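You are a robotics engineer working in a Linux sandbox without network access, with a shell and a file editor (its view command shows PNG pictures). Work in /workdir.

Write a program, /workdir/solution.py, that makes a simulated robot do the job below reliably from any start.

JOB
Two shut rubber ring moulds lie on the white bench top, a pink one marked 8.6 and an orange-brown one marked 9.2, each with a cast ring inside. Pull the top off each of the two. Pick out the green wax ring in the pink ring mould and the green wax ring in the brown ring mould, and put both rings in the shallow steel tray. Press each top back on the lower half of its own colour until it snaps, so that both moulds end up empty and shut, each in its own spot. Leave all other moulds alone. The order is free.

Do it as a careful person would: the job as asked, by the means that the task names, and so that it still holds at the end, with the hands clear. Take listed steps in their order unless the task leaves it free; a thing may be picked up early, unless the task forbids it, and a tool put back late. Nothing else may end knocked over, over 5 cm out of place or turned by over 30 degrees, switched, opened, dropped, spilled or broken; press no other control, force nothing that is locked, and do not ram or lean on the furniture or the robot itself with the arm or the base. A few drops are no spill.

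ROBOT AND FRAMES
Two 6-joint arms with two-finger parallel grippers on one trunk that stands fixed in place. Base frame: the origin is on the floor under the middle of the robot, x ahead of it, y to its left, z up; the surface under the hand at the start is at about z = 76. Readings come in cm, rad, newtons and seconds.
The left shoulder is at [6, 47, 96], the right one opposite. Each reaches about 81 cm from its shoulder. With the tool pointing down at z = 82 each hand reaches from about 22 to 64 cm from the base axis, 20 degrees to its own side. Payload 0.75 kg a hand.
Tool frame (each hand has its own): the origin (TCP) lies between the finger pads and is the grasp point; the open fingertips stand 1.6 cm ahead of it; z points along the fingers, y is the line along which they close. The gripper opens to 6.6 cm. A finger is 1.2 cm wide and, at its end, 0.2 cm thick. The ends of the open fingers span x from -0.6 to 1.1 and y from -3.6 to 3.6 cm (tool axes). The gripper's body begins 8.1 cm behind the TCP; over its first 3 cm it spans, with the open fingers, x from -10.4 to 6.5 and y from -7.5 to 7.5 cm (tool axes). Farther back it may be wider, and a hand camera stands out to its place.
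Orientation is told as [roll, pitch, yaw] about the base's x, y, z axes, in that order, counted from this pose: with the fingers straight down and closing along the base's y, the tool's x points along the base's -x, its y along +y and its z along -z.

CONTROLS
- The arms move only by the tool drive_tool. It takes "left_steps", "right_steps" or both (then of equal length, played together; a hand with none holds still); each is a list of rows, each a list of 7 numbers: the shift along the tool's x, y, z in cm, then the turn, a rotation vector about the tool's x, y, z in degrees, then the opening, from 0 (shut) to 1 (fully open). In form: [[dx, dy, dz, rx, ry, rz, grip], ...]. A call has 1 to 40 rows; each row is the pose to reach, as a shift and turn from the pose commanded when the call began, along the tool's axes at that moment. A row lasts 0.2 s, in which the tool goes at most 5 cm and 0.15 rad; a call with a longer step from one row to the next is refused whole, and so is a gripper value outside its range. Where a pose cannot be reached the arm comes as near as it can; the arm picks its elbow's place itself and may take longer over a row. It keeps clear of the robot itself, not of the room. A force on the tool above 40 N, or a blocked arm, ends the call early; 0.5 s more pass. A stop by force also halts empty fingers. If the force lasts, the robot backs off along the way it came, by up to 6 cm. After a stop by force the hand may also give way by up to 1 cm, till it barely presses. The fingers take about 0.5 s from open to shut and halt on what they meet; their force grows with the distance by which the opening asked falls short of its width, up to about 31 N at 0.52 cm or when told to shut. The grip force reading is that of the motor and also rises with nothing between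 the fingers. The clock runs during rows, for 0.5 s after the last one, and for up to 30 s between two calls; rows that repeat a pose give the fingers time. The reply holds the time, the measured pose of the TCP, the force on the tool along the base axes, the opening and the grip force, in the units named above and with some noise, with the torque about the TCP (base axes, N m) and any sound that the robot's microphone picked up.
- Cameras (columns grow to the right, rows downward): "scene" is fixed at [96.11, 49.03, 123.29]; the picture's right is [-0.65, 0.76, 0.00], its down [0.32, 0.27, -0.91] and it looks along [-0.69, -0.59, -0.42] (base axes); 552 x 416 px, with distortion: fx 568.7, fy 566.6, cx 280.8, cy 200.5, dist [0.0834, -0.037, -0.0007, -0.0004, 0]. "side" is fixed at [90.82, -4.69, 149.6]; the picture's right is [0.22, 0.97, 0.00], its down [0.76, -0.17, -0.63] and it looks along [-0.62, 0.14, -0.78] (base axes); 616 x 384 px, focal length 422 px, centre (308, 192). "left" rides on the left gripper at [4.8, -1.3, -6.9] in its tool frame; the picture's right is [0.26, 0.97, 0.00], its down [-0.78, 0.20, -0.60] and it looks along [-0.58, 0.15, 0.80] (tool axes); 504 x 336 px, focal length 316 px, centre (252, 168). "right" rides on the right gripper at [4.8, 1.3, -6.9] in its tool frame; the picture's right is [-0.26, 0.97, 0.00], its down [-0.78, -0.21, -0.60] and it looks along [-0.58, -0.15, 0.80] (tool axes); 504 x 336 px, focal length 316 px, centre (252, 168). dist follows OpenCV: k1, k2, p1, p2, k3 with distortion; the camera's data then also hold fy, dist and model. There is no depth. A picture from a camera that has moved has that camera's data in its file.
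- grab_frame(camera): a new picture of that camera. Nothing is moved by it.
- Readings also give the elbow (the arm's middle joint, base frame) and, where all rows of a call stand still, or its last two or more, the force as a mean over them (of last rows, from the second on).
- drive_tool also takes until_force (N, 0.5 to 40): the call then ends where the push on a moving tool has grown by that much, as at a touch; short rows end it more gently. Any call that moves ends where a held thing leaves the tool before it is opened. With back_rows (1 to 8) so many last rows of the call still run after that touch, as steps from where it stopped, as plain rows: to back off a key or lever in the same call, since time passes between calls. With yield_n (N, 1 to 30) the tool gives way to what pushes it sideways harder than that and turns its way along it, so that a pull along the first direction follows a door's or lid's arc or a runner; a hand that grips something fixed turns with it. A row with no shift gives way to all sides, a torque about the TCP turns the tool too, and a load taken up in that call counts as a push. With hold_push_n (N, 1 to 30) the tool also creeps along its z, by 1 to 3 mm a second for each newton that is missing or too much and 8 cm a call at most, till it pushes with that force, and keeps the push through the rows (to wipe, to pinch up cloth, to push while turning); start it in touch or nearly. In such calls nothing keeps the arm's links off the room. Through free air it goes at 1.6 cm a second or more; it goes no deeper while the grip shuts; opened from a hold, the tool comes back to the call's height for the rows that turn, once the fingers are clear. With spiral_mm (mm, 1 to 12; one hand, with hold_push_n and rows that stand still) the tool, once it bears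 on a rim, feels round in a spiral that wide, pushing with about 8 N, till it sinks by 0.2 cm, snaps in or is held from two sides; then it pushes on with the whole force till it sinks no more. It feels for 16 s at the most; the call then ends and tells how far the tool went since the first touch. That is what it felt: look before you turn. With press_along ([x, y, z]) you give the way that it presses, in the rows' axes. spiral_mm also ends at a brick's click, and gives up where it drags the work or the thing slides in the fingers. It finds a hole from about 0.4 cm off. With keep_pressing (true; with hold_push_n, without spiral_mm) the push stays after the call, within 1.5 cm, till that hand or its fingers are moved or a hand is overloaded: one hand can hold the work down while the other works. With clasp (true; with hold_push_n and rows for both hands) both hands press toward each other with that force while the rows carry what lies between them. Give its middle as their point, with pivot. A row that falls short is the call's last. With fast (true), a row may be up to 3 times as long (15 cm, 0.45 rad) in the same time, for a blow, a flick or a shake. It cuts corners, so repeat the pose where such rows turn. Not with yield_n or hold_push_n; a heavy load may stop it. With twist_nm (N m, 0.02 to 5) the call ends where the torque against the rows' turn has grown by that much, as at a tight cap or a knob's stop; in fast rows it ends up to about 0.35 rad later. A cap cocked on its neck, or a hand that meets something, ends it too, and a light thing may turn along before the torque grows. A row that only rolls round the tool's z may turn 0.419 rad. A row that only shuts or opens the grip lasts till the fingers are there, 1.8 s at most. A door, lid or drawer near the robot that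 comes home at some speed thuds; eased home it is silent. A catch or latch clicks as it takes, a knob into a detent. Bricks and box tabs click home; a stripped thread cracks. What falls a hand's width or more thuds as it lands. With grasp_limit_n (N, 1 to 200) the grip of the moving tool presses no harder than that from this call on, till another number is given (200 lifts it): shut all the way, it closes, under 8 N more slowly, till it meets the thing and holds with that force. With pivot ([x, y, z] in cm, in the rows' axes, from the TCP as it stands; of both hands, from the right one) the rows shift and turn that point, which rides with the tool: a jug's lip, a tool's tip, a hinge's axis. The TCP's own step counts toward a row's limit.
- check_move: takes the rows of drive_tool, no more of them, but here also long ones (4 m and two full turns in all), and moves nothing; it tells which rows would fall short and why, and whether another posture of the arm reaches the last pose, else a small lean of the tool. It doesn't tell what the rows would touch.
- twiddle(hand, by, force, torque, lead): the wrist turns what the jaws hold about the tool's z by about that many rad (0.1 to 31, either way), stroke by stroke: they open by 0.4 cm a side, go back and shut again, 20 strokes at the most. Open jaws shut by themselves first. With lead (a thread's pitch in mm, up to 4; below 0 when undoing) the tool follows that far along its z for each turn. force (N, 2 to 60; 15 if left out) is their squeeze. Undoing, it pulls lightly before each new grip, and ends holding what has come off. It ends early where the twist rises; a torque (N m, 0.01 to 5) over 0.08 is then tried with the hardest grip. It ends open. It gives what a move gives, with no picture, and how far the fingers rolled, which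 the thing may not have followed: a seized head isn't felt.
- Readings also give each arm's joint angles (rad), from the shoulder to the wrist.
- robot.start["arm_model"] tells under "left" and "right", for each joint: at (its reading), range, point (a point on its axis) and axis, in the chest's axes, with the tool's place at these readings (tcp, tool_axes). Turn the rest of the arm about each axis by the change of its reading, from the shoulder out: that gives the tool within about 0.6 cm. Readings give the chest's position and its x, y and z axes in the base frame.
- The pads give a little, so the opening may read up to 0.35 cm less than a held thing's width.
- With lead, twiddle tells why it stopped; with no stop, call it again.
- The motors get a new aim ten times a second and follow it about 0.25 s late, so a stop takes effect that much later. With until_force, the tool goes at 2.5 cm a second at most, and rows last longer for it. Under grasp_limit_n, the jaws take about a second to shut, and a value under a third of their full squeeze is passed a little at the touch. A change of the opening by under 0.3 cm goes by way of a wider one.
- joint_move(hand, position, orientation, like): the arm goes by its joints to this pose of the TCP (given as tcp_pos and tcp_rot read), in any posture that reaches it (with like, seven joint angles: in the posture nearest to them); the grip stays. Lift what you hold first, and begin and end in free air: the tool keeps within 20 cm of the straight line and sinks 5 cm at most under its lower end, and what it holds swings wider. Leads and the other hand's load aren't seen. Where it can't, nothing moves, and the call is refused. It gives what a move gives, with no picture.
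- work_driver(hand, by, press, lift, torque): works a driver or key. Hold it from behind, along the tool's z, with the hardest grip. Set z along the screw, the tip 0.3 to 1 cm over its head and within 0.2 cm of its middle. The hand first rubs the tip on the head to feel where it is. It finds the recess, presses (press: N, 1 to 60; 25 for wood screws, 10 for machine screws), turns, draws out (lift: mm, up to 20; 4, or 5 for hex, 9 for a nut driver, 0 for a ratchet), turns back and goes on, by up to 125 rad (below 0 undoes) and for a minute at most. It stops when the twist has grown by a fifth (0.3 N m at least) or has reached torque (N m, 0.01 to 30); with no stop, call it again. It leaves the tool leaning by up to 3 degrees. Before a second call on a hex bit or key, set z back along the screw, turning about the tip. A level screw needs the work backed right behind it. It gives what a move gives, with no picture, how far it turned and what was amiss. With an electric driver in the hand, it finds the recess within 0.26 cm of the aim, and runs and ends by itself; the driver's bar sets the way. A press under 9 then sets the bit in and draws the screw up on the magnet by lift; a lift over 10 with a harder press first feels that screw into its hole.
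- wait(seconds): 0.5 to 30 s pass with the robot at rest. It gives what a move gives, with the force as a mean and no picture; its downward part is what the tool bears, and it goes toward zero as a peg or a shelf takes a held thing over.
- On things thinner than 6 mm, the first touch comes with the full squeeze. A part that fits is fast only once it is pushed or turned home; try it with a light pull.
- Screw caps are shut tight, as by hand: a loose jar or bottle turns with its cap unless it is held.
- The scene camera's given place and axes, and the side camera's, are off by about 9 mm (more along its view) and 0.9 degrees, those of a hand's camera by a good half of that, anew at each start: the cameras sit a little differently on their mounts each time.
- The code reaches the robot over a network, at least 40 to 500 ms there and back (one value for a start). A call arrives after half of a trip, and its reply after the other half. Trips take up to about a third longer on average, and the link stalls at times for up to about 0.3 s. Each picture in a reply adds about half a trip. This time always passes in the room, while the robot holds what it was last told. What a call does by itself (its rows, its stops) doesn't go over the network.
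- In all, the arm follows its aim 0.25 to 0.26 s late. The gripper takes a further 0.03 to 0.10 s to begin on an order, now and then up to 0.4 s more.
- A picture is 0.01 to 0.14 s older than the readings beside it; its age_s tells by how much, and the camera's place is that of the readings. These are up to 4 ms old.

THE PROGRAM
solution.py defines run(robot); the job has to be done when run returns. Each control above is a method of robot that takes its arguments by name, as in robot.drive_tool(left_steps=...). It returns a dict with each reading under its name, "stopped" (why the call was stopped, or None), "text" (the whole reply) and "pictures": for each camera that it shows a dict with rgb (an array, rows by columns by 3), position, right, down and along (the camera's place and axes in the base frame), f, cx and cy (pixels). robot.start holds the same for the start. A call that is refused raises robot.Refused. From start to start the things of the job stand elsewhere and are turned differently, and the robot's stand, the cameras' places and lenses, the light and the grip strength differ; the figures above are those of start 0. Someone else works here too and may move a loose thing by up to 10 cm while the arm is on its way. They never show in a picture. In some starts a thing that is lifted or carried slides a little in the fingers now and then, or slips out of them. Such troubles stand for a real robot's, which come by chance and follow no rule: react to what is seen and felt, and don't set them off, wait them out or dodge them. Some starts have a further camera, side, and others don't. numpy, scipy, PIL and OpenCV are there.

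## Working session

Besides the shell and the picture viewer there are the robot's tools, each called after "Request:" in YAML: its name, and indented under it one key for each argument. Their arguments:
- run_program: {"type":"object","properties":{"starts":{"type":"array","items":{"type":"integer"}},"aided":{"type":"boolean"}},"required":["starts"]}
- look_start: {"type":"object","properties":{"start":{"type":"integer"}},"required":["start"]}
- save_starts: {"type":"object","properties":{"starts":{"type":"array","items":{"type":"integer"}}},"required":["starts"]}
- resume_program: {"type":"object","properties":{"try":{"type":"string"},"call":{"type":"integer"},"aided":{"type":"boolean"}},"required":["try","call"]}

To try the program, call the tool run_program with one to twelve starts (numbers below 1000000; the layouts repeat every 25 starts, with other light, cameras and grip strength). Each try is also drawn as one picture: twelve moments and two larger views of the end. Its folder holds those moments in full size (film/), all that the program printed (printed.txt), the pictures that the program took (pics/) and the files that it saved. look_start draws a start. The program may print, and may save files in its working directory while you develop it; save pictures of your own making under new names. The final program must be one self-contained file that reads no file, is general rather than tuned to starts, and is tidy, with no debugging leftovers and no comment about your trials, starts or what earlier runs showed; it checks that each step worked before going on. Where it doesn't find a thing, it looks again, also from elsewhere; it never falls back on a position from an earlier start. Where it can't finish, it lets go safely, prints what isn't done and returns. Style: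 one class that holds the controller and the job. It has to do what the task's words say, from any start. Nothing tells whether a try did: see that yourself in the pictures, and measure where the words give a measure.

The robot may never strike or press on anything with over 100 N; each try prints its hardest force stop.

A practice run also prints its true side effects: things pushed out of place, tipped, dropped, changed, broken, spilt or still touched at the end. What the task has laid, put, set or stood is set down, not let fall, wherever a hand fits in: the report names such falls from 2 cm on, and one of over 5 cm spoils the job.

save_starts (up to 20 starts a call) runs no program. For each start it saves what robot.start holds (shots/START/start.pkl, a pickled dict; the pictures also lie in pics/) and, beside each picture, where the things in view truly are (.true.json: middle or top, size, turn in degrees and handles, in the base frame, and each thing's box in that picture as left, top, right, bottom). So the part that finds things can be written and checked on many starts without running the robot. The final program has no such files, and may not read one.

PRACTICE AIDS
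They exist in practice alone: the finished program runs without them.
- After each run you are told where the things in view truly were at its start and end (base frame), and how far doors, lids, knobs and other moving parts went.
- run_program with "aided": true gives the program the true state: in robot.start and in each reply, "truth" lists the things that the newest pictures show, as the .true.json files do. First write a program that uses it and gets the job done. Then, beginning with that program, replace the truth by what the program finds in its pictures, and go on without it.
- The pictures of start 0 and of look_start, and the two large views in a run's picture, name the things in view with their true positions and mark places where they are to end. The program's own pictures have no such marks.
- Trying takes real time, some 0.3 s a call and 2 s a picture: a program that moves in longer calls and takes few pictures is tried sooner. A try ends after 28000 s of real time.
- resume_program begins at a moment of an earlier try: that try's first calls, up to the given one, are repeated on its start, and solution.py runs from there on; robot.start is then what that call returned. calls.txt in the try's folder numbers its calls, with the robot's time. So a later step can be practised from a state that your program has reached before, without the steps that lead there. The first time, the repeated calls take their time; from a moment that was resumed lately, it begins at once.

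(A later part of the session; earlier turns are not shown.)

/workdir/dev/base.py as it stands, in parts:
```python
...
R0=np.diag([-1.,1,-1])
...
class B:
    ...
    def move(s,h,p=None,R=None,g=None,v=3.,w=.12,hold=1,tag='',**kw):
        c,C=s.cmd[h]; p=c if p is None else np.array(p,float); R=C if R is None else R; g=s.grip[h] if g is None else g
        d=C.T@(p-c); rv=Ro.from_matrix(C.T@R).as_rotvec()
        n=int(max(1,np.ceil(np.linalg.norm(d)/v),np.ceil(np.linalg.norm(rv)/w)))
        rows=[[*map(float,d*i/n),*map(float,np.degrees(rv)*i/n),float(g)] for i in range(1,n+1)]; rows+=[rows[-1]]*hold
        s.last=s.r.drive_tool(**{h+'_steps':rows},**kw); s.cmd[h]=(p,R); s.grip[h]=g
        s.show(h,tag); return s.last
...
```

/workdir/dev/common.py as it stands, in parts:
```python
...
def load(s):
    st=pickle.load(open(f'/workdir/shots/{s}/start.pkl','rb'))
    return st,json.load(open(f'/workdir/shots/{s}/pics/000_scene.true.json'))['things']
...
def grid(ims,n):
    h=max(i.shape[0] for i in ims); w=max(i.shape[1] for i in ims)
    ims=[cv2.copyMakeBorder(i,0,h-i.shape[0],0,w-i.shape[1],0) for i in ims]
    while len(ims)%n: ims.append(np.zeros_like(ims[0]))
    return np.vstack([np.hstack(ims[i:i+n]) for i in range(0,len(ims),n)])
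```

```bash
cd /workdir/runs/003_start0; ls . pics film; cat calls.txt | cut -c1-150| head -40; grep -v '^right_\|^chest\|^left_\|^time' printed.txt | cut -c1-330
```

```text
.:
calls.txt
film
film.png
pics
printed.txt
shots.pkl
solution.py

film:
00_0s.png
01_6s.png
02_6s.png
03_10s.png
04_12s.png
05_12s.png
06_14s.png
07_14s.png
08_16s.png
09_18s.png
10_18s.png
11_22s.png

pics:
000_left.json
000_left.png
000_right.json
000_right.png
000_scene.json
000_scene.png
000_side.json
000_side.png
002_left.json
002_left.png
004_left.json
004_left.png
006_left.json
006_left.png
009_left.json
009_left.png
011_left.json
011_left.png
013_left.json
013_left.png
015_left.json
015_left.png
016_scene.json
016_scene.png
018_left.json
018_left.png
019_scene.json
019_scene.png
021_left.json
021_left.png
022_scene.json
022_scene.png
024_left.json
024_left.png
025_scene.json
025_scene.png
027_scene.json
027_scene.png
1 2.0 s drive_tool
2 2.1 s grab_frame
3 3.3 s drive_tool
4 3.3 s grab_frame
5 4.6 s drive_tool
6 4.7 s grab_frame
7 5.9 s drive_tool
8 5.9 s grab_frame
9 7.3 s drive_tool
10 7.4 s grab_frame
11 8.8 s drive_tool
12 8.9 s grab_frame
13 10.1 s drive_tool
14 10.2 s grab_frame
15 10.3 s grab_frame
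16 11.9 s drive_tool
17 12.0 s grab_frame
18 12.1 s grab_frame
19 13.5 s drive_tool
20 13.6 s grab_frame
21 13.7 s grab_frame
22 15.5 s drive_tool
23 15.5 s grab_frame
24 15.7 s grab_frame
25 17.7 s drive_tool
26 17.8 s grab_frame
27 18.8 s drive_tool
28 20.0 s drive_tool
29 21.8 s drive_tool
<class 'list'> [{'name': 'ring mould', 'centre': [40.0, 14.0, 77.0], 'size': [5.0, 6.8, 2.0], 'yaw': -90.0, 'tilt': 0, 'foot_top_z': [76.0, 78.0]}, {'name': 'steel ring tray', 'top': [56.7, -0.2, 76.3], 'size': [15.3, 10.3], 'yaw': 174.0}, {'name': 'ring mould', 'centre': [40.0, 0.0, 77.0], 'size': [5.0, 6.8, 2.0], 'yaw': 0.0, '
2.0  left p[37.97 14.27 92.29] err[-0.03  0.27  0.29] rerr[ 0.11 -0.23  0.11] F[-10.1, 12.6, -0.8] T[0.18, 0.36, -0.02] open 6.6 gf 0.1 q[0.798, 0.4, 0.0, 1.478, -0.003, 1.264, 0.801] stop=None snd=[]
left joints allow a turn about the tool's z of: [3.84, -2.269]
['stopped', 'text', 'time', 'left_tcp_pos', 'left_tcp_rot', 'left_force', 'left_wrist_torque', 'left_opening', 'left_gripper_force', 'left_joint angles', 'left_elbow', 'right_tcp_pos', 'right_tcp_rot', 'right_force', 'right_wrist_torque', 'right_opening', 'right_gripper_force', 'right_joint angles', 'right_elbow', "left joints a
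taken
['stopped', 'text', 'taken', 'truth', 'pictures']
3.3  left p[38.05 14.17 92.35] err[0.05 0.17 0.35] rerr[ 0.   -0.29  0.11] F[-11.0, 12.2, -1.6] T[-0.13, -0.18, -0.07] open 4.0 gf 0.0 q[0.798, 0.401, 0.0, 1.473, -0.003, 1.264, 0.801] stop=None snd=[]
4.6  left p[38.06 14.15 92.31] err[0.06 0.15 0.31] rerr[ 0.   -0.23  0.11] F[-8.6, 9.6, -0.7] T[0.03, -0.1, -0.04] open 2.01 gf 0.1 q[0.799, 0.403, 0.0, 1.471, -0.003, 1.265, 0.801] stop=None snd=[]
5.9  left p[38.07 14.12 92.32] err[0.07 0.12 0.32] rerr[ 0.   -0.29  0.11] F[-8.9, 10.6, -1.3] T[0.03, -0.06, -0.03] open 0.0 gf 24.1 q[0.799, 0.403, 0.0, 1.471, -0.003, 1.265, 0.801] stop=None snd=[]
7.3  left p[38.09 14.09 92.34] err[0.09 0.09 0.34] rerr[ 0.   -0.29  0.11] F[-7.0, 8.4, 1.1] T[0.21, 0.11, -0.07] open 6.6 gf 0.1 q[0.799, 0.403, 0.0, 1.47, -0.002, 1.264, 0.801] stop=None snd=[]
8.8  left p[39.82 13.78 86.68] err[-0.18 -0.22  0.68] rerr[-0.17 -0.4   0.11] F[-4.6, 2.5, 4.5] T[0.34, 0.25, 0.03] open 6.6 gf 0.0 q[0.777, 0.518, 0.0, 1.482, -0.002, 1.136, 0.778] stop=None snd=[]
10.1  left p[40.13 13.76 83.21] err[ 0.13 -0.24  0.71] rerr[-0.4  -0.57  0.11] F[2.0, -3.3, 5.4] T[0.29, 0.23, -0.01] open 6.6 gf 0.1 q[0.773, 0.574, 0.0, 1.511, -0.002, 1.044, 0.775] stop=None snd=[]
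11.9  left p[40.1  13.96 79.92] err[ 0.23 -0.28  0.73] rerr[-0.51 -0.69  0.11] F[1.6, -3.2, 5.5] T[0.28, 0.24, -0.01] open 6.6 gf 0.0 q[0.77, 0.627, 0.0, 1.541, -0.002, 0.96, 0.773] stop=None snd=[]
13.5  left p[40.1  13.97 79.87] err[ 0.23 -0.27  0.68] rerr[-0.51 -0.69  0.11] F[4.0, -6.1, 9.2] T[0.43, 0.35, 0.04] open 5.12 gf 30.9 q[0.77, 0.628, 0.0, 1.543, -0.002, 0.956, 0.773] stop=None snd=[]
      {'name': 'ring mould', 'centre': [40.0, 14.0, 77.0], 'yaw': -90.0, 'tilt': 0, 'foot_top_z': [76.0, 78.0]}
      {'name': 'ring mould', 'centre': [40.0, 0.0, 77.0], 'yaw': 0.0, 'tilt': 0, 'foot_top_z': [76.0, 78.0]}
      {'name': 'mould top', 'centre': [40.0, 14.0, 78.5], 'yaw': -90.0, 'tilt': 0, 'foot_top_z': [77.7, 79.3]}
      {'name': 'mould top', 'centre': [40.0, 0.0, 78.5], 'yaw': 0.0, 'tilt': 0, 'foot_top_z': [77.8, 79.3]}
15.5  left p[39.47 14.57 80.11] err[-0.4   0.33 -1.58] rerr[1.2  1.09 0.05] F[4.7, -4.3, -10.2] T[-0.24, -0.33, 0.02] open 5.07 gf 30.6 q[0.77, 0.623, 0.0, 1.543, 0.0, 1.005, 0.771] stop=None snd=[]
      {'name': 'ring mould', 'centre': [39.3, 14.7, 77.2], 'yaw': -90.0, 'tilt': 2, 'foot_top_z': [76.1, 78.4]}
      {'name': 'ring mould', 'centre': [40.0, 0.0, 77.0], 'yaw': 0.0, 'tilt': 0, 'foot_top_z': [76.0, 78.0]}
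      {'name': 'mould top', 'centre': [39.3, 14.6, 78.8], 'yaw': -90.0, 'tilt': 2, 'foot_top_z': [77.9, 79.6]}
      {'name': 'mould top', 'centre': [40.0, 0.0, 78.5], 'yaw': 0.0, 'tilt': 0, 'foot_top_z': [77.8, 79.3]}
left joints allow a turn about the tool's z of: [3.84, -2.269]
17.7  left p[40.13 14.04 79.89] err[ 0.26 -0.2   3.2 ] rerr[-0.69 -0.8   0.11] F[1.7, -2.9, 1.7] T[0.11, -0.08, -0.03] open 5.09 gf 30.4 q[0.768, 0.625, 0.0, 1.548, 0.0, 0.951, 0.77] stop=stopped in row 7 (left hand): the force on the tool changed by as much as was asked; the commanded pose now lies on the row's line, as far alo
      {'name': 'ring mould', 'centre': [40.0, 14.1, 77.0], 'yaw': -89.0, 'tilt': 0, 'foot_top_z': [76.0, 78.1]}
      {'name': 'ring mould', 'centre': [40.0, 0.0, 77.0], 'yaw': 0.0, 'tilt': 0, 'foot_top_z': [76.0, 78.0]}
      {'name': 'mould top', 'centre': [40.0, 14.1, 78.5], 'yaw': -89.0, 'tilt': 0, 'foot_top_z': [77.7, 79.3]}
      {'name': 'mould top', 'centre': [40.0, 0.0, 78.5], 'yaw': 0.0, 'tilt': 0, 'foot_top_z': [77.8, 79.3]}
left joints allow a turn about the tool's z of: [3.84, -2.269]
stopped in row 7 (left hand): the force on the tool changed by as much as was asked; the commanded pose now lies on the row's line, as far along as the tool got
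18.8 still left p[40.13 14.04 79.9 ] err[ 0.26 -0.2   3.21] rerr[-0.69 -0.8   0.11] F[3.5, -2.0, 1.5] T[0.18, 0.02, -0.07] open 5.09 gf 30.2 q[0.768, 0.625, 0.0, 1.548, 0.0, 0.951, 0.77] stop=None snd=[]
20.0 open left p[40.07 14.09 79.91] err[ 0.2  -0.15  3.22] rerr[-0.52 -0.63  0.11] F[-6.8, 7.1, -1.3] T[-0.21, -0.33, -0.04] open 6.6 gf 0.1 q[0.768, 0.625, 0.0, 1.548, 0.0, 0.956, 0.77] stop=None snd=[]
21.8  left p[39.71 14.42 83.55] err[-0.16  0.18  1.86] rerr[0.69 0.69 0.11] F[-0.8, 0.7, -8.5] T[-0.16, -0.34, -0.02] open 6.6 gf 0.0 q[0.768, 0.562, 0.0, 1.518, 0.0, 1.077, 0.77] stop=None snd=[]
```

View /workdir/runs/003_start0/film.png

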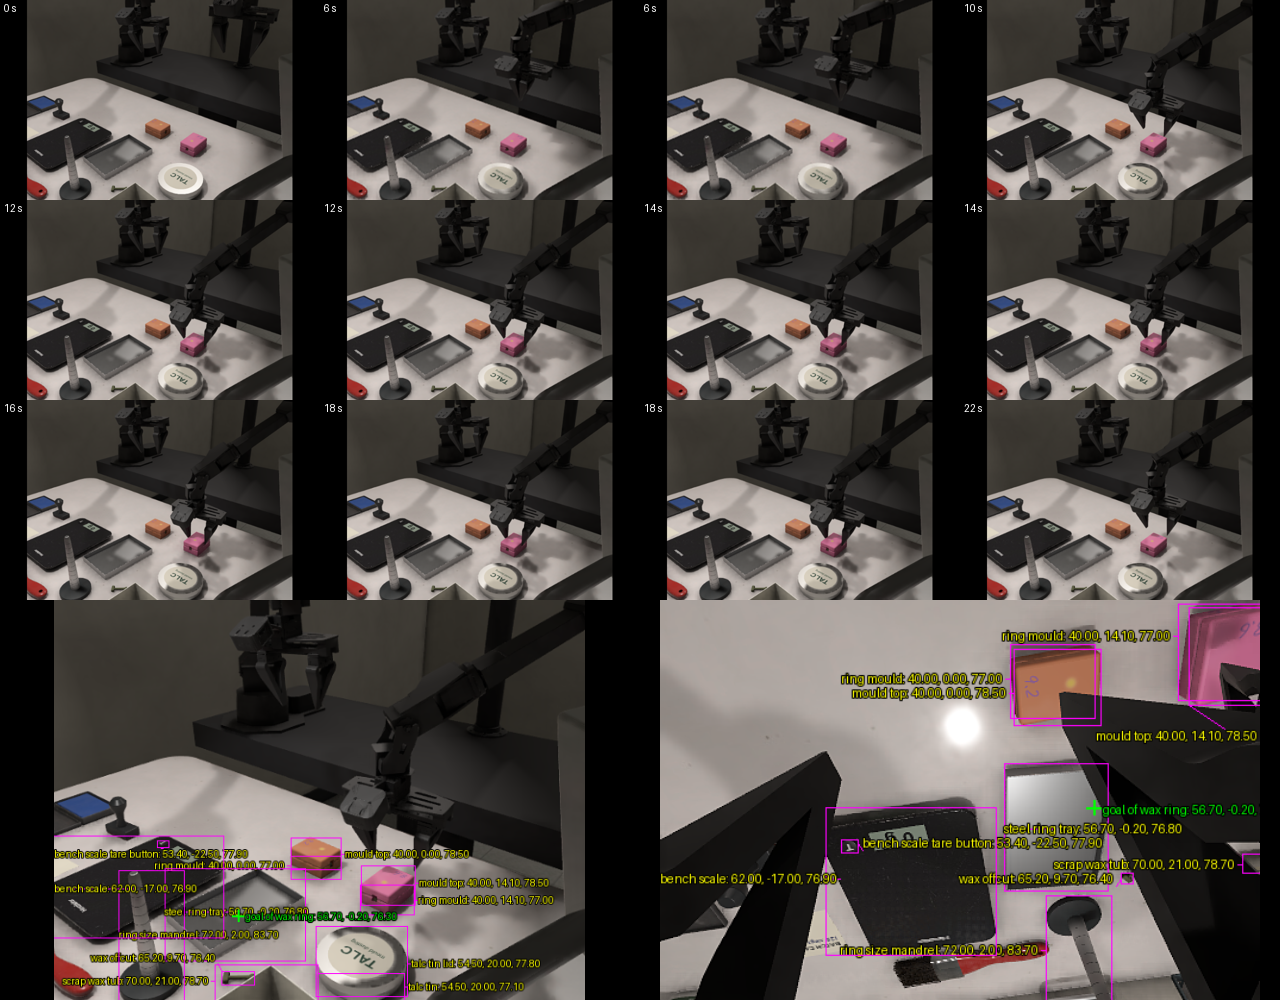

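```bash
cd /workdir; cat > dev/sh.py <<'E'
import sys; sys.path.insert(0,'/workdir/dev')
from common import *
run=glob.glob(f'/workdir/runs/{sys.argv[1]}*')[0]
S=pickle.load(open(run+'/shots.pkl','rb'))
sel=eval(sys.argv[2]) if len(sys.argv)>2 else range(len(S))
n=int(sys.argv[3]) if len(sys.argv)>3 else 3
k=float(sys.argv[4]) if len(sys.argv)>4 else 1
ims=[]
for i in sel:
    if i>=len(S): continue
    s=S[i]; im=s['pic']['rgb'][:,:,::-1].copy(); im=cv2.resize(im,None,fx=k,fy=k,interpolation=cv2.INTER_CUBIC if k>1 else cv2.INTER_AREA); cv2.putText(im,f"{i} {s['cam']} {s['tag']}",(5,18),0,0.55,(0,255,255),2); ims.append(im)
cv2.imwrite('/workdir/view/s.png',grid(ims,n)); print(len(S))
E
python3 dev/sh.py 003 "[0,1,2,3,5,6,8,10,11]"
cat dev/base.py > solution.py; cat > dev/kin.py <<'E'
class Kin:
    J=[0,1,3,4,5,6]
    def __init__(s,m,chest):
        s.at=np.array(m['at'])[s.J]; s.pt=np.array(m['point'])[s.J]+chest; s.ax=np.array(m['axis'])[s.J]; s.ax/=np.linalg.norm(s.ax,axis=1)[:,None]
        s.p=np.array(m['tcp'])+chest; s.R=Ro.from_matrix(np.array(m['tool_axes']).T).as_matrix(); s.lim=np.array(m['range'])[s.J]
    def fk(s,q,jac=False):
        R=np.eye(3); t=np.zeros(3); A=[];P=[]
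        for a,p,d in zip(s.ax,s.pt,q-s.at):
            A.append(R@a); P.append(R@p+t); r=cv2.Rodrigues(a*d)[0]; t=t+R@(p-r@p); R=R@r
        p=R@s.p+t; R=R@s.R
        if not jac: return p,R
        A=np.array(A); return p,R,np.vstack([np.cross(A,p-np.array(P)).T,A.T])
    def ik(s,p,R,q):
        q=np.array(q,float)
        for _ in range(60):
            c,C,J=s.fk(q,True); e=np.r_[p-c,Ro.from_matrix(R@C.T).as_rotvec()*20]; J[3:]*=20
            if np.linalg.norm(e)<1e-4: break
            d=np.linalg.solve(J.T@J+.05*np.eye(6),J.T@e); q+=d*min(1,.3/np.abs(d).max())
        return q
E
cat dev/kin.py >> solution.py; cat >> solution.py <<'E'
def run(robot):
    b=B(robot); log=[]
    for h,p0 in(('left',[40,18,88]),('right',[40,-8,88])):
        k=Kin(robot.start['arm_model'][h],np.array([0,0,96.]))
        b.move(h,p0,R0)
        q0=k.ik(*b.cmd[h],k.at)
        def go(q,tag):
            p,R=k.fk(q); b.move(h,p,R,hold=0,tag=tag); log.append((h,tag,q.copy(),{a:v for a,v in b.last.items() if a not in('pictures','text','truth')}))
        for d in [.05,.1,.09,.08,.07,.06,.05,.04,.03,0,0,0,-.05,-.04,-.03,-.02,-.01,0,.01,.02,.03,.03,.03,.015,.015,.015]:
            go(q0+d*np.array([1,-1,1,1,1,1]),f'all{d}')
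        for j in range(6):
            for d in(.08,-.06,0):
                q=q0.copy(); q[j]+=d; go(q,f'j{j} {d}')
        for i in range(4):
            b.last=robot.wait(seconds=5); log.append((h,'wait',q.copy(),{a:v for a,v in b.last.items() if a not in('pictures','text','truth')}))
        b.move(h,[35,25 if h=='left' else -25,100],R0)
    pickle.dump((robot.start['arm_model'],log),open('log.pkl','wb'))
E
```

```text
15
```

View /workdir/view/s.png

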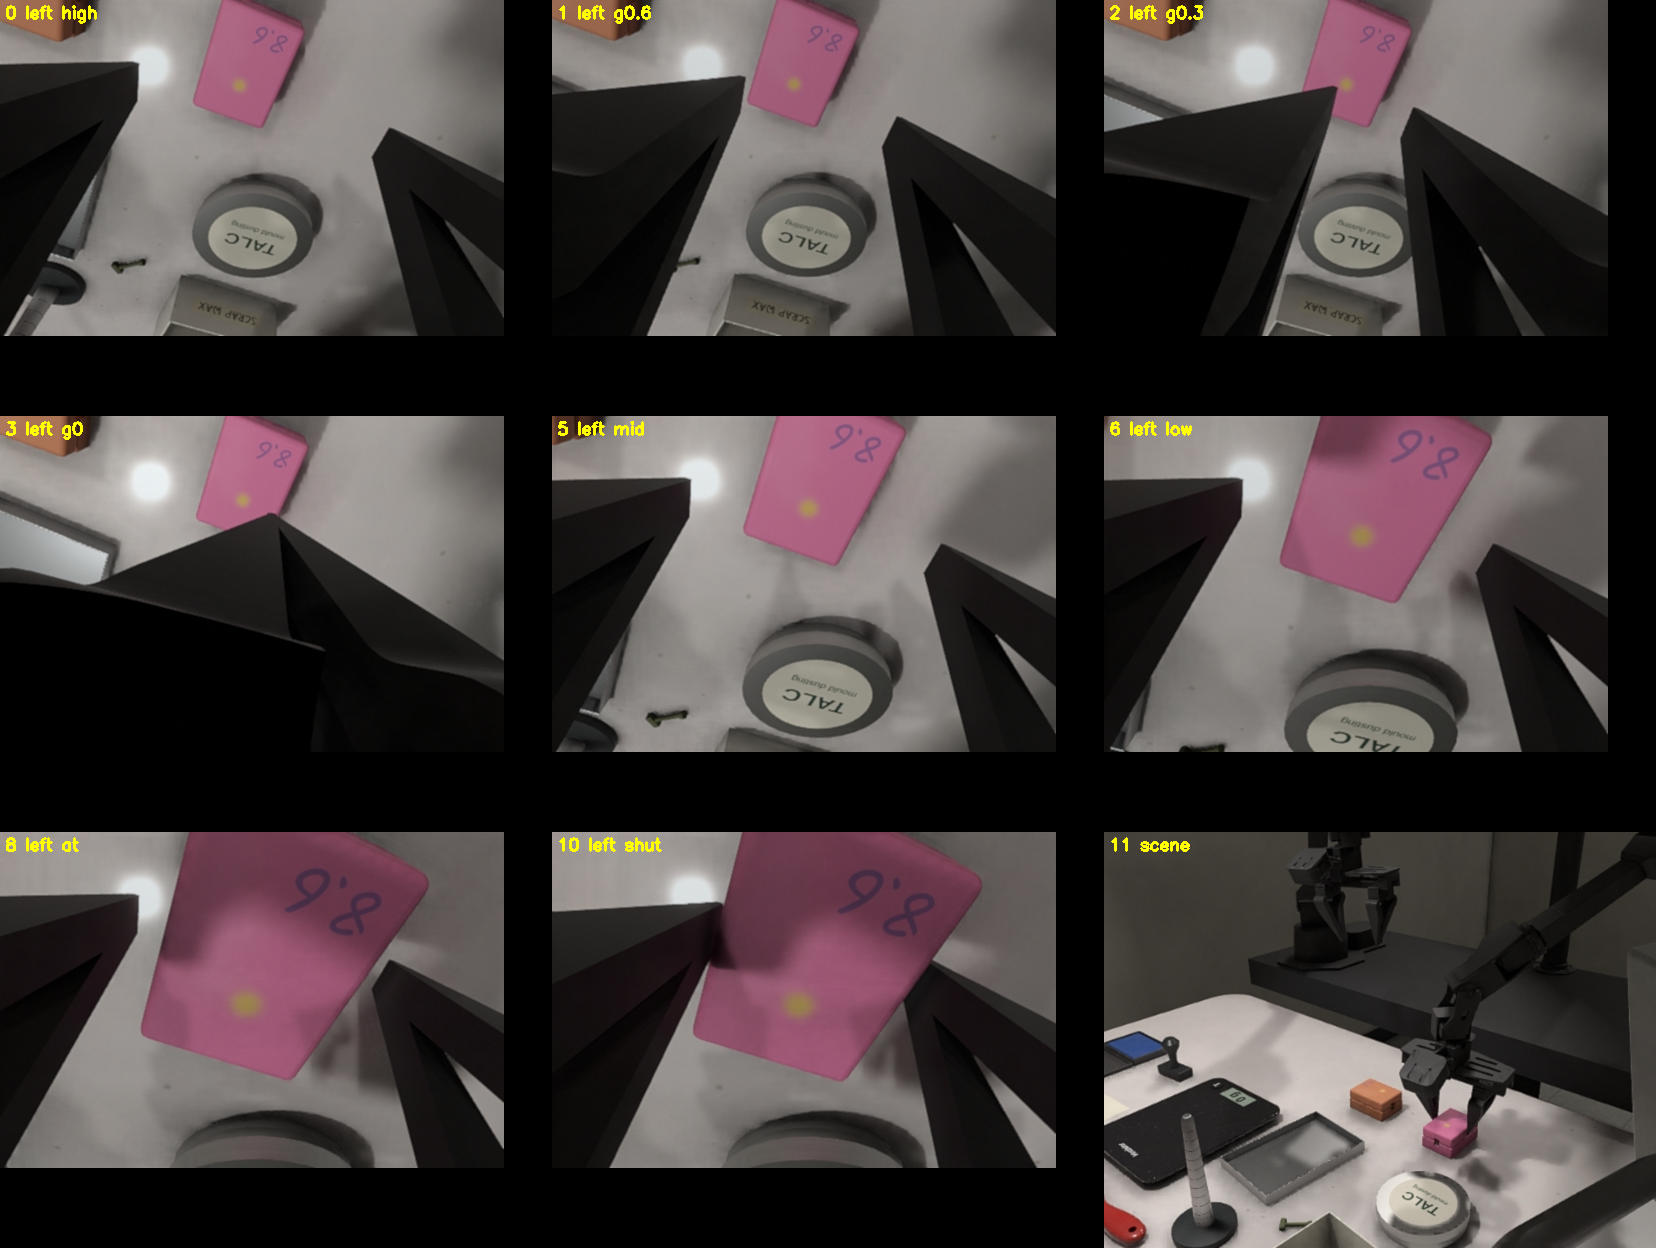

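Request:
run_program:
  starts: [0,13]
  aided: true

```text
start 0: the program ran to its end; ended at 128 s after 100 calls; force stops 0; side effects: none; picture: runs/004_start0/film.png
truly, at the start (base frame, cm): ring mould middle [40.0, 14.0, 77.0], turned -90.0 degrees; steel ring tray top [56.7, -0.2, 76.3], turned 174.0 degrees; ring mould middle [40.0, 0.0, 77.0], turned 0.0 degrees; mould top middle [40.0, 0.0, 78.5], turned 0.0 degrees; mould top middle [40.0, 14.0, 78.5], turned -90.0 degrees; bench scale tare button middle [53.4, -22.5, 77.9], slid to -0.0 (shut 0.0, open 0.2); talc tin lid middle [54.5, 20.0, 77.8], turned -90.0 degrees; steel ring tray middle [56.7, -0.2, 76.8], turned 174.0 degrees; talc tin middle [54.5, 20.0, 77.1], turned -90.0 degrees; bench scale middle [62.0, -17.0, 76.9], turned -90.0 degrees; rubber stamp middle [54.0, -34.0, 79.6], turned -84.0 degrees; wax offcut middle [65.2, 9.7, 76.4], turned -50.0 degrees; wax offcut middle [68.1, 22.9, 76.7], turned -80.0 degrees
truly, at the end (base frame, cm): ring mould middle [40.0, 14.0, 77.0], turned -90.0 degrees; steel ring tray top [56.7, -0.2, 76.3], turned 174.0 degrees; ring mould middle [40.0, 0.0, 77.0], turned 0.0 degrees; mould top middle [40.0, 14.0, 78.5], turned -90.0 degrees; bench scale tare button middle [53.4, -22.5, 77.9], slid to -0.0 (shut 0.0, open 0.2); talc tin lid middle [54.5, 20.0, 77.8], turned -90.0 degrees; rubber stamp middle [54.0, -34.0, 79.6], turned -84.0 degrees; talc tin middle [54.5, 20.0, 77.1], turned -90.0 degrees; mould top middle [40.0, 0.0, 78.5], turned 0.0 degrees; bench scale middle [62.0, -17.0, 76.9], turned -90.0 degrees; ink pad middle [57.0, -48.0, 76.8], turned -90.0 degrees; steel ring tray middle [56.7, -0.2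, 76.8], turned 174.0 degrees; wax offcut middle [68.1, 22.9, 76.7], turned -80.0 degrees; wax offcut middle [65.2, 9.7, 76.4], turned -50.0 degrees; scrap wax tub middle [70.0, 21.0, 78.7], turned -95.0 degrees; wax offcut middle [70.2, 18.9, 76.7], turned -120.0 degrees
truly, parts that move: bench scale tare button slides from 0 (shut) to 2 (open) mm: -0 at the start, -0 to -0 on the way, -0 at the end
52] stop=None snd=[]
95.1 j2 -0.06 right p[40.81 -7.22 89.7 ] err[-0.27 -0.46 -0.08] rerr[-0.47  0.54 -0.19] F[-11.0, -13.9, -2.8] T[-0.29, 0.1, 0.06] open 6.6 gf 0.0 q[0.852, 0.641, 0.0, 1.159, 0.002, 1.293, 0.852] stop=None snd=[]
95.8 j2 0 right p[40.11 -7.89 88.62] err[0.11 0.11 0.62] rerr[ 0.69 -0.35 -0.23] F[5.8, 5.9, 3.2] T[0.12, -0.22, 0.01] open 6.6 gf 0.1 q[0.852, 0.641, 0.0, 1.197, 0.005, 1.292, 0.853] stop=None snd=[]
96.6 j3 0.08 right p[39.05 -7.07 88.58] err[ 0.2  -0.09  0.52] rerr[ 0.11 -0.55 -0.08] F[-8.0, -9.6, -0.2] T[0.26, -0.36, -0.01] open 6.6 gf 0.1 q[0.852, 0.641, 0.0, 1.199, 0.075, 1.293, 0.855] stop=None snd=[]
97.6 j3 -0.06 right p[40.81 -8.6  88.57] err[-0.06  0.15  0.54] rerr[ 0.7   0.19 -0.28] F[-11.1, -13.3, -1.3] T[0.31, -0.18, -0.04] open 6.6 gf 0.0 q[0.853, 0.642, 0.0, 1.196, -0.049, 1.299, 0.853] stop=None snd=[]
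98.4 j3 0 right p[40.13 -8.02 88.56] err[ 0.13 -0.02  0.56] rerr[ 0.17 -0.4   0.12] F[-12.9, -15.1, -1.7] T[0.22, -0.29, -0.02] open 6.6 gf 0.0 q[0.853, 0.642, 0.0, 1.194, -0.002, 1.299, 0.852] stop=None snd=[]
99.2 j4 0.08 right p[39.19 -8.96 88.58] err[0.24 0.24 0.52] rerr[ 0.88 -0.72  0.05] F[1.8, 1.2, 2.1] T[0.35, -0.22, 0.02] open 6.6 gf 0.0 q[0.853, 0.644, 0.0, 1.194, 0.002, 1.365, 0.852] stop=None snd=[]
100.1 j4 -0.06 right p[40.78 -7.1  88.52] err[-0.01 -0.    0.48] rerr[ 0.22 -0.03 -0.05] F[1.0, 1.3, 4.5] T[-0.32, 0.26, 0.01] open 6.6 gf 0.1 q[0.853, 0.644, 0.0, 1.197, 0.003, 1.239, 0.852] stop=None snd=[]
100.9 j4 0 right p[40.19 -7.83 88.48] err[0.19 0.17 0.48] rerr[ 0.69 -0.46  0.  ] F[-1.7, -3.3, -0.7] T[0.37, -0.23, 0.01] open 6.6 gf 0.2 q[0.853, 0.644, 0.0, 1.197, 0.002, 1.286, 0.852] stop=None snd=[]
101.7 j5 0.08 right p[40.11 -7.94 88.46] err[0.11 0.06 0.46] rerr[ 0.38 -0.32  0.29] F[2.8, 1.8, 2.9] T[-0.16, 0.26, -0.01] open 6.6 gf 0.0 q[0.853, 0.644, 0.0, 1.197, 0.0, 1.292, 0.927] stop=None snd=[]
102.7 j5 -0.06 right p[40.09 -7.93 88.45] err[0.09 0.07 0.45] rerr[ 0.41 -0.26 -0.34] F[1.5, 0.8, 2.1] T[0.04, 0.04, -0.03] open 6.6 gf 0.0 q[0.853, 0.644, 0.0, 1.197, 0.0, 1.292, 0.798] stop=None snd=[]
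103.5 j5 0 right p[40.01 -7.88 88.44] err[0.01 0.12 0.44] rerr[ 0.52 -0.17  0.4 ] F[3.1, 3.7, 3.2] T[-0.26, 0.1, 0.07] open 6.6 gf 0.1 q[0.853, 0.644, 0.0, 1.197, 0.003, 1.292, 0.845] stop=None snd=[]
128.1  right p[ 35.35 -24.62  99.47] err[ 0.35  0.38 -0.53] rerr[0.29 0.4  0.11] F[13.1, 11.3, 1.6] T[0.19, -0.43, 0.0] open 6.6 gf 0.1 q[0.646, 0.056, 0.0, 1.723, 0.009, 1.367, 0.641] stop=None snd=[]

start 13: the program ran to its end; ended at 139 s after 100 calls; force stops 0; side effects: none; picture: runs/004_start13/film.png
truly, at the start (base frame, cm): ring mould middle [40.0, 14.0, 77.0], turned -90.0 degrees; steel ring tray top [53.2, 2.3, 76.3], turned 71.0 degrees; ring mould middle [40.0, 0.0, 77.0], turned 0.0 degrees; talc tin lid middle [54.5, 20.0, 77.8], turned -90.0 degrees; talc tin middle [54.5, 20.0, 77.1], turned -90.0 degrees; mould top middle [40.0, 14.0, 78.5], turned -90.0 degrees; mould top middle [40.0, 0.0, 78.5], turned 0.0 degrees; scrap wax tub middle [70.0, 21.0, 78.7], turned -95.0 degrees; wax offcut middle [72.3, 23.3, 76.7], turned 80.0 degrees; wax offcut middle [65.2, 9.7, 76.4], turned -50.0 degrees; steel ring tray middle [53.2, 2.3, 76.8], turned 71.0 degrees; bench scale tare button middle [53.4, -22.5, 77.9], slid to -0.0 (shut 0.0, open 0.2); mould top middle [64.4, 63.7, 78.6], turned -79.0 degrees; ring mould middle [64.4, 63.7, 77.0], turned -79.0 degrees; talc pouch middle [32.4, 70.4, 77.8]
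truly, at the end (base frame, cm): ring mould middle [40.0, 14.0, 77.0], turned -90.0 degrees; steel ring tray top [53.2, 2.3, 76.3], turned 71.0 degrees; ring mould middle [40.0, 0.0, 77.0], turned 0.0 degrees; mould top middle [40.0, 14.0, 78.5], turned -90.0 degrees; bench scale tare button middle [53.4, -22.5, 77.9], slid to -0.0 (shut 0.0, open 0.2); talc tin lid middle [54.5, 20.0, 77.8], turned -90.0 degrees; rubber stamp middle [54.0, -34.0, 79.6], turned -84.0 degrees; talc tin middle [54.5, 20.0, 77.1], turned -90.0 degrees; mould top middle [40.0, 0.0, 78.5], turned 0.0 degrees; bench scale middle [62.0, -17.0, 76.9], turned -90.0 degrees; steel ring tray middle [53.2, 2.3, 76.8], turned 71.0 degrees; ink pad middle [57.0, -48.0, 76.8], turned -90.0 degrees; wax offcut middle [65.2, 9.7, 76.4], turned -50.0 degrees; scrap wax tub middle [70.0, 21.0, 78.7], turned -95.0 degrees; batch card middle [69.0, -36.0, 76.0], its own corners [[64.4, -29.7, 76.0], [65.1, -42.7, 76.0], [73.6, -42.3, 76.0], [72.9, -29.3, 76.0]], 100% lying open; wax offcut middle [72.3, 23.3, 76.7], turned 80.0 degrees
truly, parts that move: bench scale tare button slides from 0 (shut) to 2 (open) mm: -0 at the start, -0 to -0 on the way, -0 at the end
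ne snd=[]
104.2 j2 -0.06 right p[40.92 -6.82 89.91] err[-0.16 -0.06  0.13] rerr[-0.01  0.25 -0.06] F[-13.3, -15.5, -1.7] T[0.19, -0.06, -0.01] open 6.61 gf 0.0 q[0.853, 0.646, 0.0, 1.145, 0.005, 1.295, 0.852] stop=None snd=[]
105.1 j2 0 right p[40.17 -7.73 88.56] err[0.17 0.27 0.56] rerr[ 0.69 -0.34 -0.11] F[2.0, 2.8, 3.8] T[0.06, -0.16, -0.01] open 6.61 gf 0.0 q[0.853, 0.648, 0.0, 1.187, 0.005, 1.295, 0.852] stop=None snd=[]
106.0 j3 0.08 right p[38.99 -6.91 88.45] err[0.14 0.07 0.39] rerr[ 0.23 -0.26  0.02] F[3.9, 4.0, 4.4] T[-0.36, 0.17, 0.03] open 6.61 gf 0.0 q[0.853, 0.648, 0.0, 1.194, 0.079, 1.295, 0.852] stop=None snd=[]
107.1 j3 -0.06 right p[40.85 -8.58 88.35] err[-0.02  0.17  0.32] rerr[ 0.47  0.07 -0.06] F[3.2, 2.8, 2.8] T[-0.23, 0.29, -0.05] open 6.61 gf 0.0 q[0.853, 0.648, 0.0, 1.194, -0.052, 1.295, 0.852] stop=None snd=[]
108.1 j3 0 right p[40.02 -7.95 88.36] err[0.02 0.05 0.36] rerr[ 0.11 -0.11  0.  ] F[-8.1, -9.8, -0.4] T[0.22, -0.38, 0.02] open 6.61 gf 0.1 q[0.853, 0.648, 0.0, 1.194, 0.002, 1.299, 0.852] stop=None snd=[]
109.1 j4 0.08 right p[39.1  -8.94 88.27] err[0.15 0.26 0.21] rerr[ 0.88 -0.49  0.05] F[3.3, 3.3, 2.3] T[0.38, -0.19, -0.04] open 6.61 gf 0.1 q[0.853, 0.648, 0.0, 1.197, 0.005, 1.36, 0.852] stop=None snd=[]
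110.3 j4 -0.06 right p[40.67 -7.14 88.26] err[-0.12 -0.04  0.22] rerr[-0.07  0.25  0.17] F[-4.7, -5.1, 2.0] T[-0.29, 0.22, -0.01] open 6.61 gf 0.2 q[0.853, 0.648, 0.0, 1.197, 0.003, 1.241, 0.85] stop=None snd=[]
111.2 j4 0 right p[40.01 -7.89 88.26] err[0.01 0.11 0.26] rerr[0.4  0.   0.11] F[-14.0, -14.0, -1.6] T[0.28, -0.24, 0.0] open 6.61 gf 0.0 q[0.853, 0.648, 0.0, 1.196, 0.005, 1.293, 0.848] stop=None snd=[]
112.1 j5 0.08 right p[40.   -7.92 88.26] err[0.   0.08 0.26] rerr[0.3  0.09 0.29] F[-2.3, -2.8, 2.0] T[-0.08, 0.18, 0.01] open 6.61 gf 0.0 q[0.853, 0.648, 0.0, 1.196, 0.005, 1.295, 0.927] stop=None snd=[]
113.2 j5 -0.06 right p[40.01 -7.92 88.25] err[0.01 0.08 0.25] rerr[ 0.28  0.02 -0.11] F[-4.0, -5.6, 1.5] T[-0.02, 0.07, -0.04] open 6.61 gf 0.0 q[0.853, 0.649, 0.0, 1.196, 0.005, 1.295, 0.792] stop=None snd=[]
114.1 j5 0 right p[40.01 -7.92 88.24] err[0.01 0.08 0.24] rerr[0.29 0.   0.29] F[3.1, 3.6, 3.5] T[-0.08, 0.18, -0.01] open 6.61 gf 0.0 q[0.853, 0.649, 0.0, 1.196, 0.003, 1.295, 0.846] stop=None snd=[]
139.2  right p[ 35.14 -24.74  99.56] err[ 0.14  0.26 -0.44] rerr[-0.    0.52  0.11] F[10.9, 10.9, 0.7] T[0.18, -0.37, -0.01] open 6.61 gf 0.1 q[0.649, 0.051, 0.0, 1.726, 0.005, 1.372, 0.646] stop=None snd=[]
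```

```bash
cd /workdir/dev; cat > j.py <<'E'
from common import *
exec(open('kin.py').read())
np.set_printoptions(precision=1,suppress=True,linewidth=200,formatter={'float':lambda x:'%5.1f'%x})
for run,hh in(('004_start0','left'),('004_start13','right')):
  am,log=pickle.load(open(f'../runs/{run}/log.pkl','rb'))
  q0=None
  for h,tag,q,l in log:
    if h!=hh: continue
    k=Kin(am[h],np.array([0,0,96.])); qm=np.array(l[h+'_joint angles'])[k.J]
    qi=k.ik(np.array(l[h+'_tcp_pos']),Ro.from_euler('xyz',l[h+'_tcp_rot']).as_matrix()@R0,qm)
    if q0 is None: q0=qi
    p,R,J=k.fk(qi,True); J[:3]/=100; tau=J.T@np.r_[l[h+'_force'],l[h+'_wrist_torque']]
    print(f'{tag:9s}',(qi-q)*1000,tau*[1,1,1,10,10,10] if hh=='left' else '')
E
python3 j.py
```

```text
all0.05   [ -5.0  30.4 -14.1  -7.6  -2.3  -8.3] [ -0.2   0.1  -4.7  -1.3 -36.2  -0.6]
all0.1    [ -2.1  20.3  -5.0  -6.6  -4.8  -0.7] [ -0.1   0.4  -3.9  -0.1 -31.8  -0.5]
all0.09   [  3.7  10.2   4.7   0.8   5.2   8.0] [  0.3   0.7  -0.6   3.5  -4.9   0.8]
all0.08   [  2.0  -0.1   5.6   2.0   9.2   1.6] [  0.2   1.4   2.8   1.1  15.8   0.5]
all0.07   [  7.3 -10.0  11.7  -1.4   1.5  12.4] [  0.5   1.6   4.3   2.2  25.9   1.0]
all0.06   [  3.9 -13.5   8.1   0.6   8.7   2.5] [  0.1   0.9   4.4   0.3  29.7   0.7]
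all0.05   [  1.3  -9.1   3.2   1.8   7.5   5.3] [  0.5   0.8   4.5   2.4  30.6   0.5]
all0.04   [  1.4  -9.7   4.2   4.3   8.4  -0.7] [  0.3   1.2   5.1   1.3  32.6   0.7]
all0.03   [  3.7 -11.8   3.5  -1.1  11.1   5.8] [  0.1   0.5   3.8   0.4  27.0   0.3]
all0      [  4.4 -16.4   7.1  -0.2  12.2   2.5] [  0.4   0.4   4.2   3.4  30.9   0.9]
all0      [  2.0 -13.3   2.8  -0.3  13.4   0.1] [  0.3   0.7   4.3   2.6  30.4   1.1]
all0      [  1.8 -14.4   4.5  -0.0   9.9  -0.2] [  0.3   0.7   4.1   2.8  28.6   1.1]
all-0.05  [  2.3  -7.9   1.4   4.1   8.5  -2.0] [ -0.1   1.2   5.1   2.4  33.9   1.1]
all-0.04  [ -3.4   3.0  -6.9  -5.1  -2.1  -2.0] [ -0.4  -1.5  -2.9  -3.6 -12.7  -0.9]
all-0.03  [ -5.5  14.1 -11.4  -1.0  -1.8  -9.6] [ -0.3  -1.0  -3.7  -2.8 -24.1  -0.8]
all-0.02  [ -7.9  22.2  -2.4   1.9  -8.8  -8.6] [ -0.1   0.1  -4.5  -1.4 -35.0  -0.6]
all-0.01  [ -4.7  25.9  -1.9  -5.7  -8.9  -8.5] [ -0.1  -0.3  -4.9  -2.1 -36.5  -1.0]
all0      [ -7.3  29.6 -10.7  -0.6   2.3 -12.1] [  0.1   0.2  -4.4  -1.0 -35.2  -1.0]
all0.01   [ -2.0  24.2  -3.0  -4.8  -7.5  -2.4] [ -0.6   0.3  -4.6  -4.1 -36.3  -0.8]
all0.02   [ -4.1  24.9  -1.5  -4.3  -6.5  -2.2] [ -0.6  -0.0  -4.9  -3.8 -36.8  -0.8]
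all0.03   [ -4.8  25.9  -2.5  -1.3  -6.8 -10.5] [ -0.5   0.1  -4.7  -3.6 -36.3  -0.8]
all0.03   [ -3.5  25.3  -1.8  -2.1  -6.2  -8.9] [ -0.4   0.1  -4.9  -2.6 -37.7  -0.8]
all0.03   [ -3.2  25.0  -2.0  -2.1  -5.7  -8.6] [ -0.5   0.5  -4.0  -3.3 -33.2  -1.0]
all0.015  [  2.7   9.9   5.9   2.4   4.8   3.0] [  0.4   1.2   1.1   3.3   4.5   1.0]
all0.015  [  2.3   9.3   6.4   2.6   2.0   3.5] [  0.2   1.6   1.0   2.4   2.8   1.0]
all0.015  [  2.0   8.9   7.0   2.6   1.8   3.2] [ -0.1   1.4   0.5   1.2   0.1   1.0]
j0 0.08   [ -3.9  -6.1  14.2   0.9   0.5   5.7] [ -0.7   1.8   4.3  -1.7  23.1   0.4]
j0 -0.06  [  5.4  -6.4   4.3   3.4  -0.5   1.9] [  0.1   1.8   4.9  -0.1  24.4  -0.1]
j0 0      [ -2.0  -5.2   1.2  -1.2  -0.3   2.5] [ -0.1   1.0   4.7   0.8  30.6   0.6]
j1 0.08   [ -0.2 -12.6  -1.6  -1.7   0.1   2.5] [ -0.1  -0.5   1.1  -1.1   8.0  -0.3]
j1 -0.06  [ -1.0  32.9  -1.0  -0.3   3.3   2.9] [  0.5   3.3   1.8   1.9  -4.3   0.2]
j1 0      [ -1.2 -13.6  -1.2  -0.1  -2.3   0.8] [ -0.6  -2.0  -0.9  -2.2   3.5  -0.2]
j2 0.08   [ -1.1 -11.2   2.5  -0.4  -2.6   0.9] [ -0.1  -1.4  -2.1  -0.2  -5.9   0.2]
j2 -0.06  [ -1.6 -10.8  23.0   0.4  -2.5   1.7] [  0.3   1.2   4.4   0.8  29.1   0.3]
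j2 0      [ -2.4 -10.6   0.2   1.5  -6.5   0.9] [  0.4  -2.2  -2.1   1.0  -5.2  -0.0]
j3 0.08   [ -1.9 -10.4   4.7  -9.0  -7.9  -0.9] [  0.1  -2.0  -2.3   0.0  -5.7  -0.4]
j3 -0.06  [ -2.3  -9.0   3.5   6.0  -6.1  -0.3] [  0.1   0.4   3.0   1.9  16.8   0.1]
j3 0      [ -2.2  -9.5   4.7  -6.2  -4.8  -1.6] [  0.0  -0.5   1.5  -0.4  14.0   0.2]
j4 0.08   [ -2.5  -8.0   3.0  -0.3 -10.4  -1.4] [ -0.4  -0.8   1.0  -2.6   8.6  -0.7]
j4 -0.06  [ -1.7  -6.0   2.5  -0.7   8.9  -0.2] [ -0.2   1.2   5.1  -0.2  33.5  -0.2]
j4 0      [ -1.7  -4.7   0.7   2.1  -1.5  -0.6] [  0.1   0.8   3.7  -1.2  20.6  -0.4]
j5 0.08   [ -1.3  -5.2   1.5   1.6  -0.6  -5.0] [  0.2  -0.4   0.1  -0.8   3.9  -0.8]
j5 -0.06  [ -1.1  -5.3   2.0  -1.0  -1.1   7.4] [ -0.3  -1.0  -0.3  -0.4   4.0   0.9]
j5 0      [ -1.1  -4.4   1.0   1.1  -0.1  -8.6] [ -0.4  -0.4   0.3  -2.8   5.4  -0.8]
wait      [ -1.3  -3.5   2.4   2.0  -3.0  -7.1] [ -0.2  -0.7   0.2  -2.4   5.5  -1.0]
wait      [ -1.8  -2.0   1.5   3.4  -2.0  -6.3] [  0.2  -0.7   0.1  -0.7   4.6  -0.8]
wait      [ -1.7  -2.2   1.8   3.4  -2.2  -6.2] [ -0.1  -0.2   0.4  -1.4   4.0  -0.6]
wait      [ -1.7  -1.8   2.2   3.4  -3.0  -6.2] [ -0.1  -0.6   0.0  -0.5   3.6  -0.2]
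all0.05   [ -7.5  34.6 -18.6   1.6   0.0  -7.7] 
all0.1    [ -3.3  38.1 -23.2  -4.6   6.0   1.1] 
all0.09   [  2.7  24.1  -6.9   2.5  10.3   5.7] 
all0.08   [  2.9  14.6   0.8   4.5   9.6  -0.8] 
all0.07   [  1.4   3.5   6.4   5.6   5.8  -2.4] 
all0.06   [  3.8  -6.3   8.3   3.2   4.6  -0.5] 
all0.05   [  4.3 -11.5   5.4   1.1   8.2   3.5] 
all0.04   [  3.6  -7.4  -0.1   5.3  13.5   4.2] 
all0.03   [  2.4 -10.8   4.0   7.8  12.7   2.8] 
all0      [  2.3 -10.8   6.3  11.2   7.4  -0.7] 
all0      [  1.4  -9.0   4.1  11.8   5.6  -1.7] 
all0      [  1.3  -8.4   2.6  11.8   6.4  -1.9] 
all-0.05  [  2.6 -11.4   4.9   7.7   7.7   3.8] 
all-0.04  [ -1.4  -0.5   0.3  -0.4  -4.9   0.4] 
all-0.03  [ -2.7   9.8  -7.6  -0.3   6.0  -3.9] 
all-0.02  [ -3.9  20.2 -12.7  -0.1   8.3  -8.1] 
all-0.01  [ -3.2  29.8  -7.3   1.8  -0.7  -2.8] 
all0      [ -3.5  34.1 -13.9  -1.6  -0.3  -5.1] 
all0.01   [ -3.0  34.4 -15.1  -0.9   3.4  -7.8] 
all0.02   [ -3.6  34.0 -16.5  -2.3   1.4   0.2] 
all0.03   [ -4.0  36.9 -20.1  -0.3  12.8  -3.7] 
all0.03   [ -3.6  34.7 -16.7  -0.2  11.7  -3.3] 
all0.03   [ -3.6  34.2 -15.8  -0.2  11.3  -3.3] 
all0.015  [  3.7  18.0   0.8   6.7   6.8   6.4] 
all0.015  [  3.4  18.7  -1.4   6.6   8.4   6.1] 
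all0.015  [  3.3  17.1   0.6   6.4   5.1   6.1] 
j0 0.08   [ -0.6   5.0  -1.7   0.4  11.5   5.3] 
j0 -0.06  [  2.8  -0.8   2.2   1.9   4.2  -1.7] 
j0 0      [ -2.1   2.0  -0.5   1.9   4.0   1.4] 
j1 0.08   [ -2.3  -8.9  -1.2   5.4   3.4  -0.3] 
j1 -0.06  [  0.7  36.1  -4.5   3.3   3.4   1.6] 
j1 0      [ -0.5 -11.4  -4.1   4.7  -0.4   0.1] 
j2 0.08   [ -0.4  -3.2 -18.2   6.1   4.8  -0.2] 
j2 -0.06  [  0.4  -4.6   3.6   3.2   4.1   0.8] 
j2 0      [ -0.3  -3.7 -12.6   3.5   3.4   0.7] 
j3 0.08   [ -0.8  -3.3  -7.7  -1.0   5.0  -0.5] 
j3 -0.06  [  0.0  -3.2  -5.5   6.7   3.2  -0.9] 
j3 0      [  0.4  -4.0  -5.3  -0.2   6.5   0.5] 
j4 0.08   [ -0.2  -4.2  -0.5   3.6 -12.5  -2.0] 
j4 -0.06  [  0.1  -3.6  -1.4   2.8   8.9  -3.5] 
j4 0      [ -0.5  -3.3  -3.0   4.8   1.1  -3.8] 
j5 0.08   [ -0.8  -2.6  -4.3   4.8   4.1  -7.1] 
j5 -0.06  [ -0.5  -2.8  -3.6   3.6   2.9   0.5] 
j5 0      [ -0.4  -2.8  -3.2   3.4   2.3  -6.3] 
wait      [ -0.4  -2.1  -2.1   4.3   2.5  -4.6] 
wait      [  0.1  -1.1  -2.5   2.9   3.5  -3.7] 
wait      [ -0.0  -0.4  -4.1   3.6   3.6  -4.0] 
wait      [  0.5   0.8  -5.9   2.9   5.0  -3.3] 
```

```bash
cd /workdir; sed -i 's/        print(f"{l\[.time.\]:.1f} {tag}/        LOG(f"{l['"'"'time'"'"']:.1f} {tag}/; s/print(.     .,{k:v/LOG("     ",{k:v/' dev/base.py
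sed -i 's/^R0=np.diag.*/&\ndef LOG(*a): print(*a,file=open("log.txt","a"))/' dev/base.py
cat dev/base.py dev/kin.py > solution.py; cat >> solution.py <<'E'
def run(robot):
    b=B(robot); log=[]
    for h,p0 in(('left',[40,14,86]),):
        k=Kin(robot.start['arm_model'][h],np.array([0,0,96.]))
        b.move(h,p0,R0)
        q0=k.ik(*b.cmd[h],k.at)
        def go(qs,tag):
            c,C=b.cmd[h]; rows=[]
            for q in qs:
                p,R=k.fk(q); rows.append([*map(float,C.T@(p-c)),*map(float,Ro.from_matrix(C.T@R).as_rotvec(degrees=True)),1.])
            b.last=robot.drive_tool(**{h+'_steps':rows}); b.cmd[h]=(p,R)
            log.append((h,tag,q.copy(),{a:v for a,v in b.last.items() if a not in('pictures','text','truth')}))
        u=np.ones(6)
        for i in range(22): go([q0+u*.002*i],f'f{2*i}')
        for i in range(6): go([q0+u*.042],'still')
        for i in range(1,16): go([q0+u*(.042-.004*i)],f'b{42-4*i}')
        A=np.array([.008,.035,.018,.01,.014,.014])
        for d in (0,3,6,9,12,9,6,3,0):
            q=q0+u*d/1000
            go([q+A*a for a in(1,-1,.9,-.8,.7,-.6,.5,-.4,.3,-.2,0)],f'dith{d}')
    pickle.dump((robot.start['arm_model'],log),open('log.pkl','wb'))
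E
cat > dev/j.py <<'E'
from common import *
import sys
exec(open('kin.py').read())
np.set_printoptions(precision=1,suppress=True,linewidth=200,formatter={'float':lambda x:'%5.1f'%x})
am,log=pickle.load(open(f'../runs/{sys.argv[1]}/log.pkl','rb'))
q0=None
for h,tag,q,l in log:
    k=Kin(am[h],np.array([0,0,96.])); qm=np.array(l[h+'_joint angles'])[k.J]
    qi=k.ik(np.array(l[h+'_tcp_pos']),Ro.from_euler('xyz',l[h+'_tcp_rot']).as_matrix()@R0,qm)
    if q0 is None: q0=q
    print(f'{tag:7s}',np.round((qm-q0)*1000).astype(int), (np.array(l[h+'_tcp_pos'])-k.fk(q)[0])*10)
E
```

```text
(no output)
```

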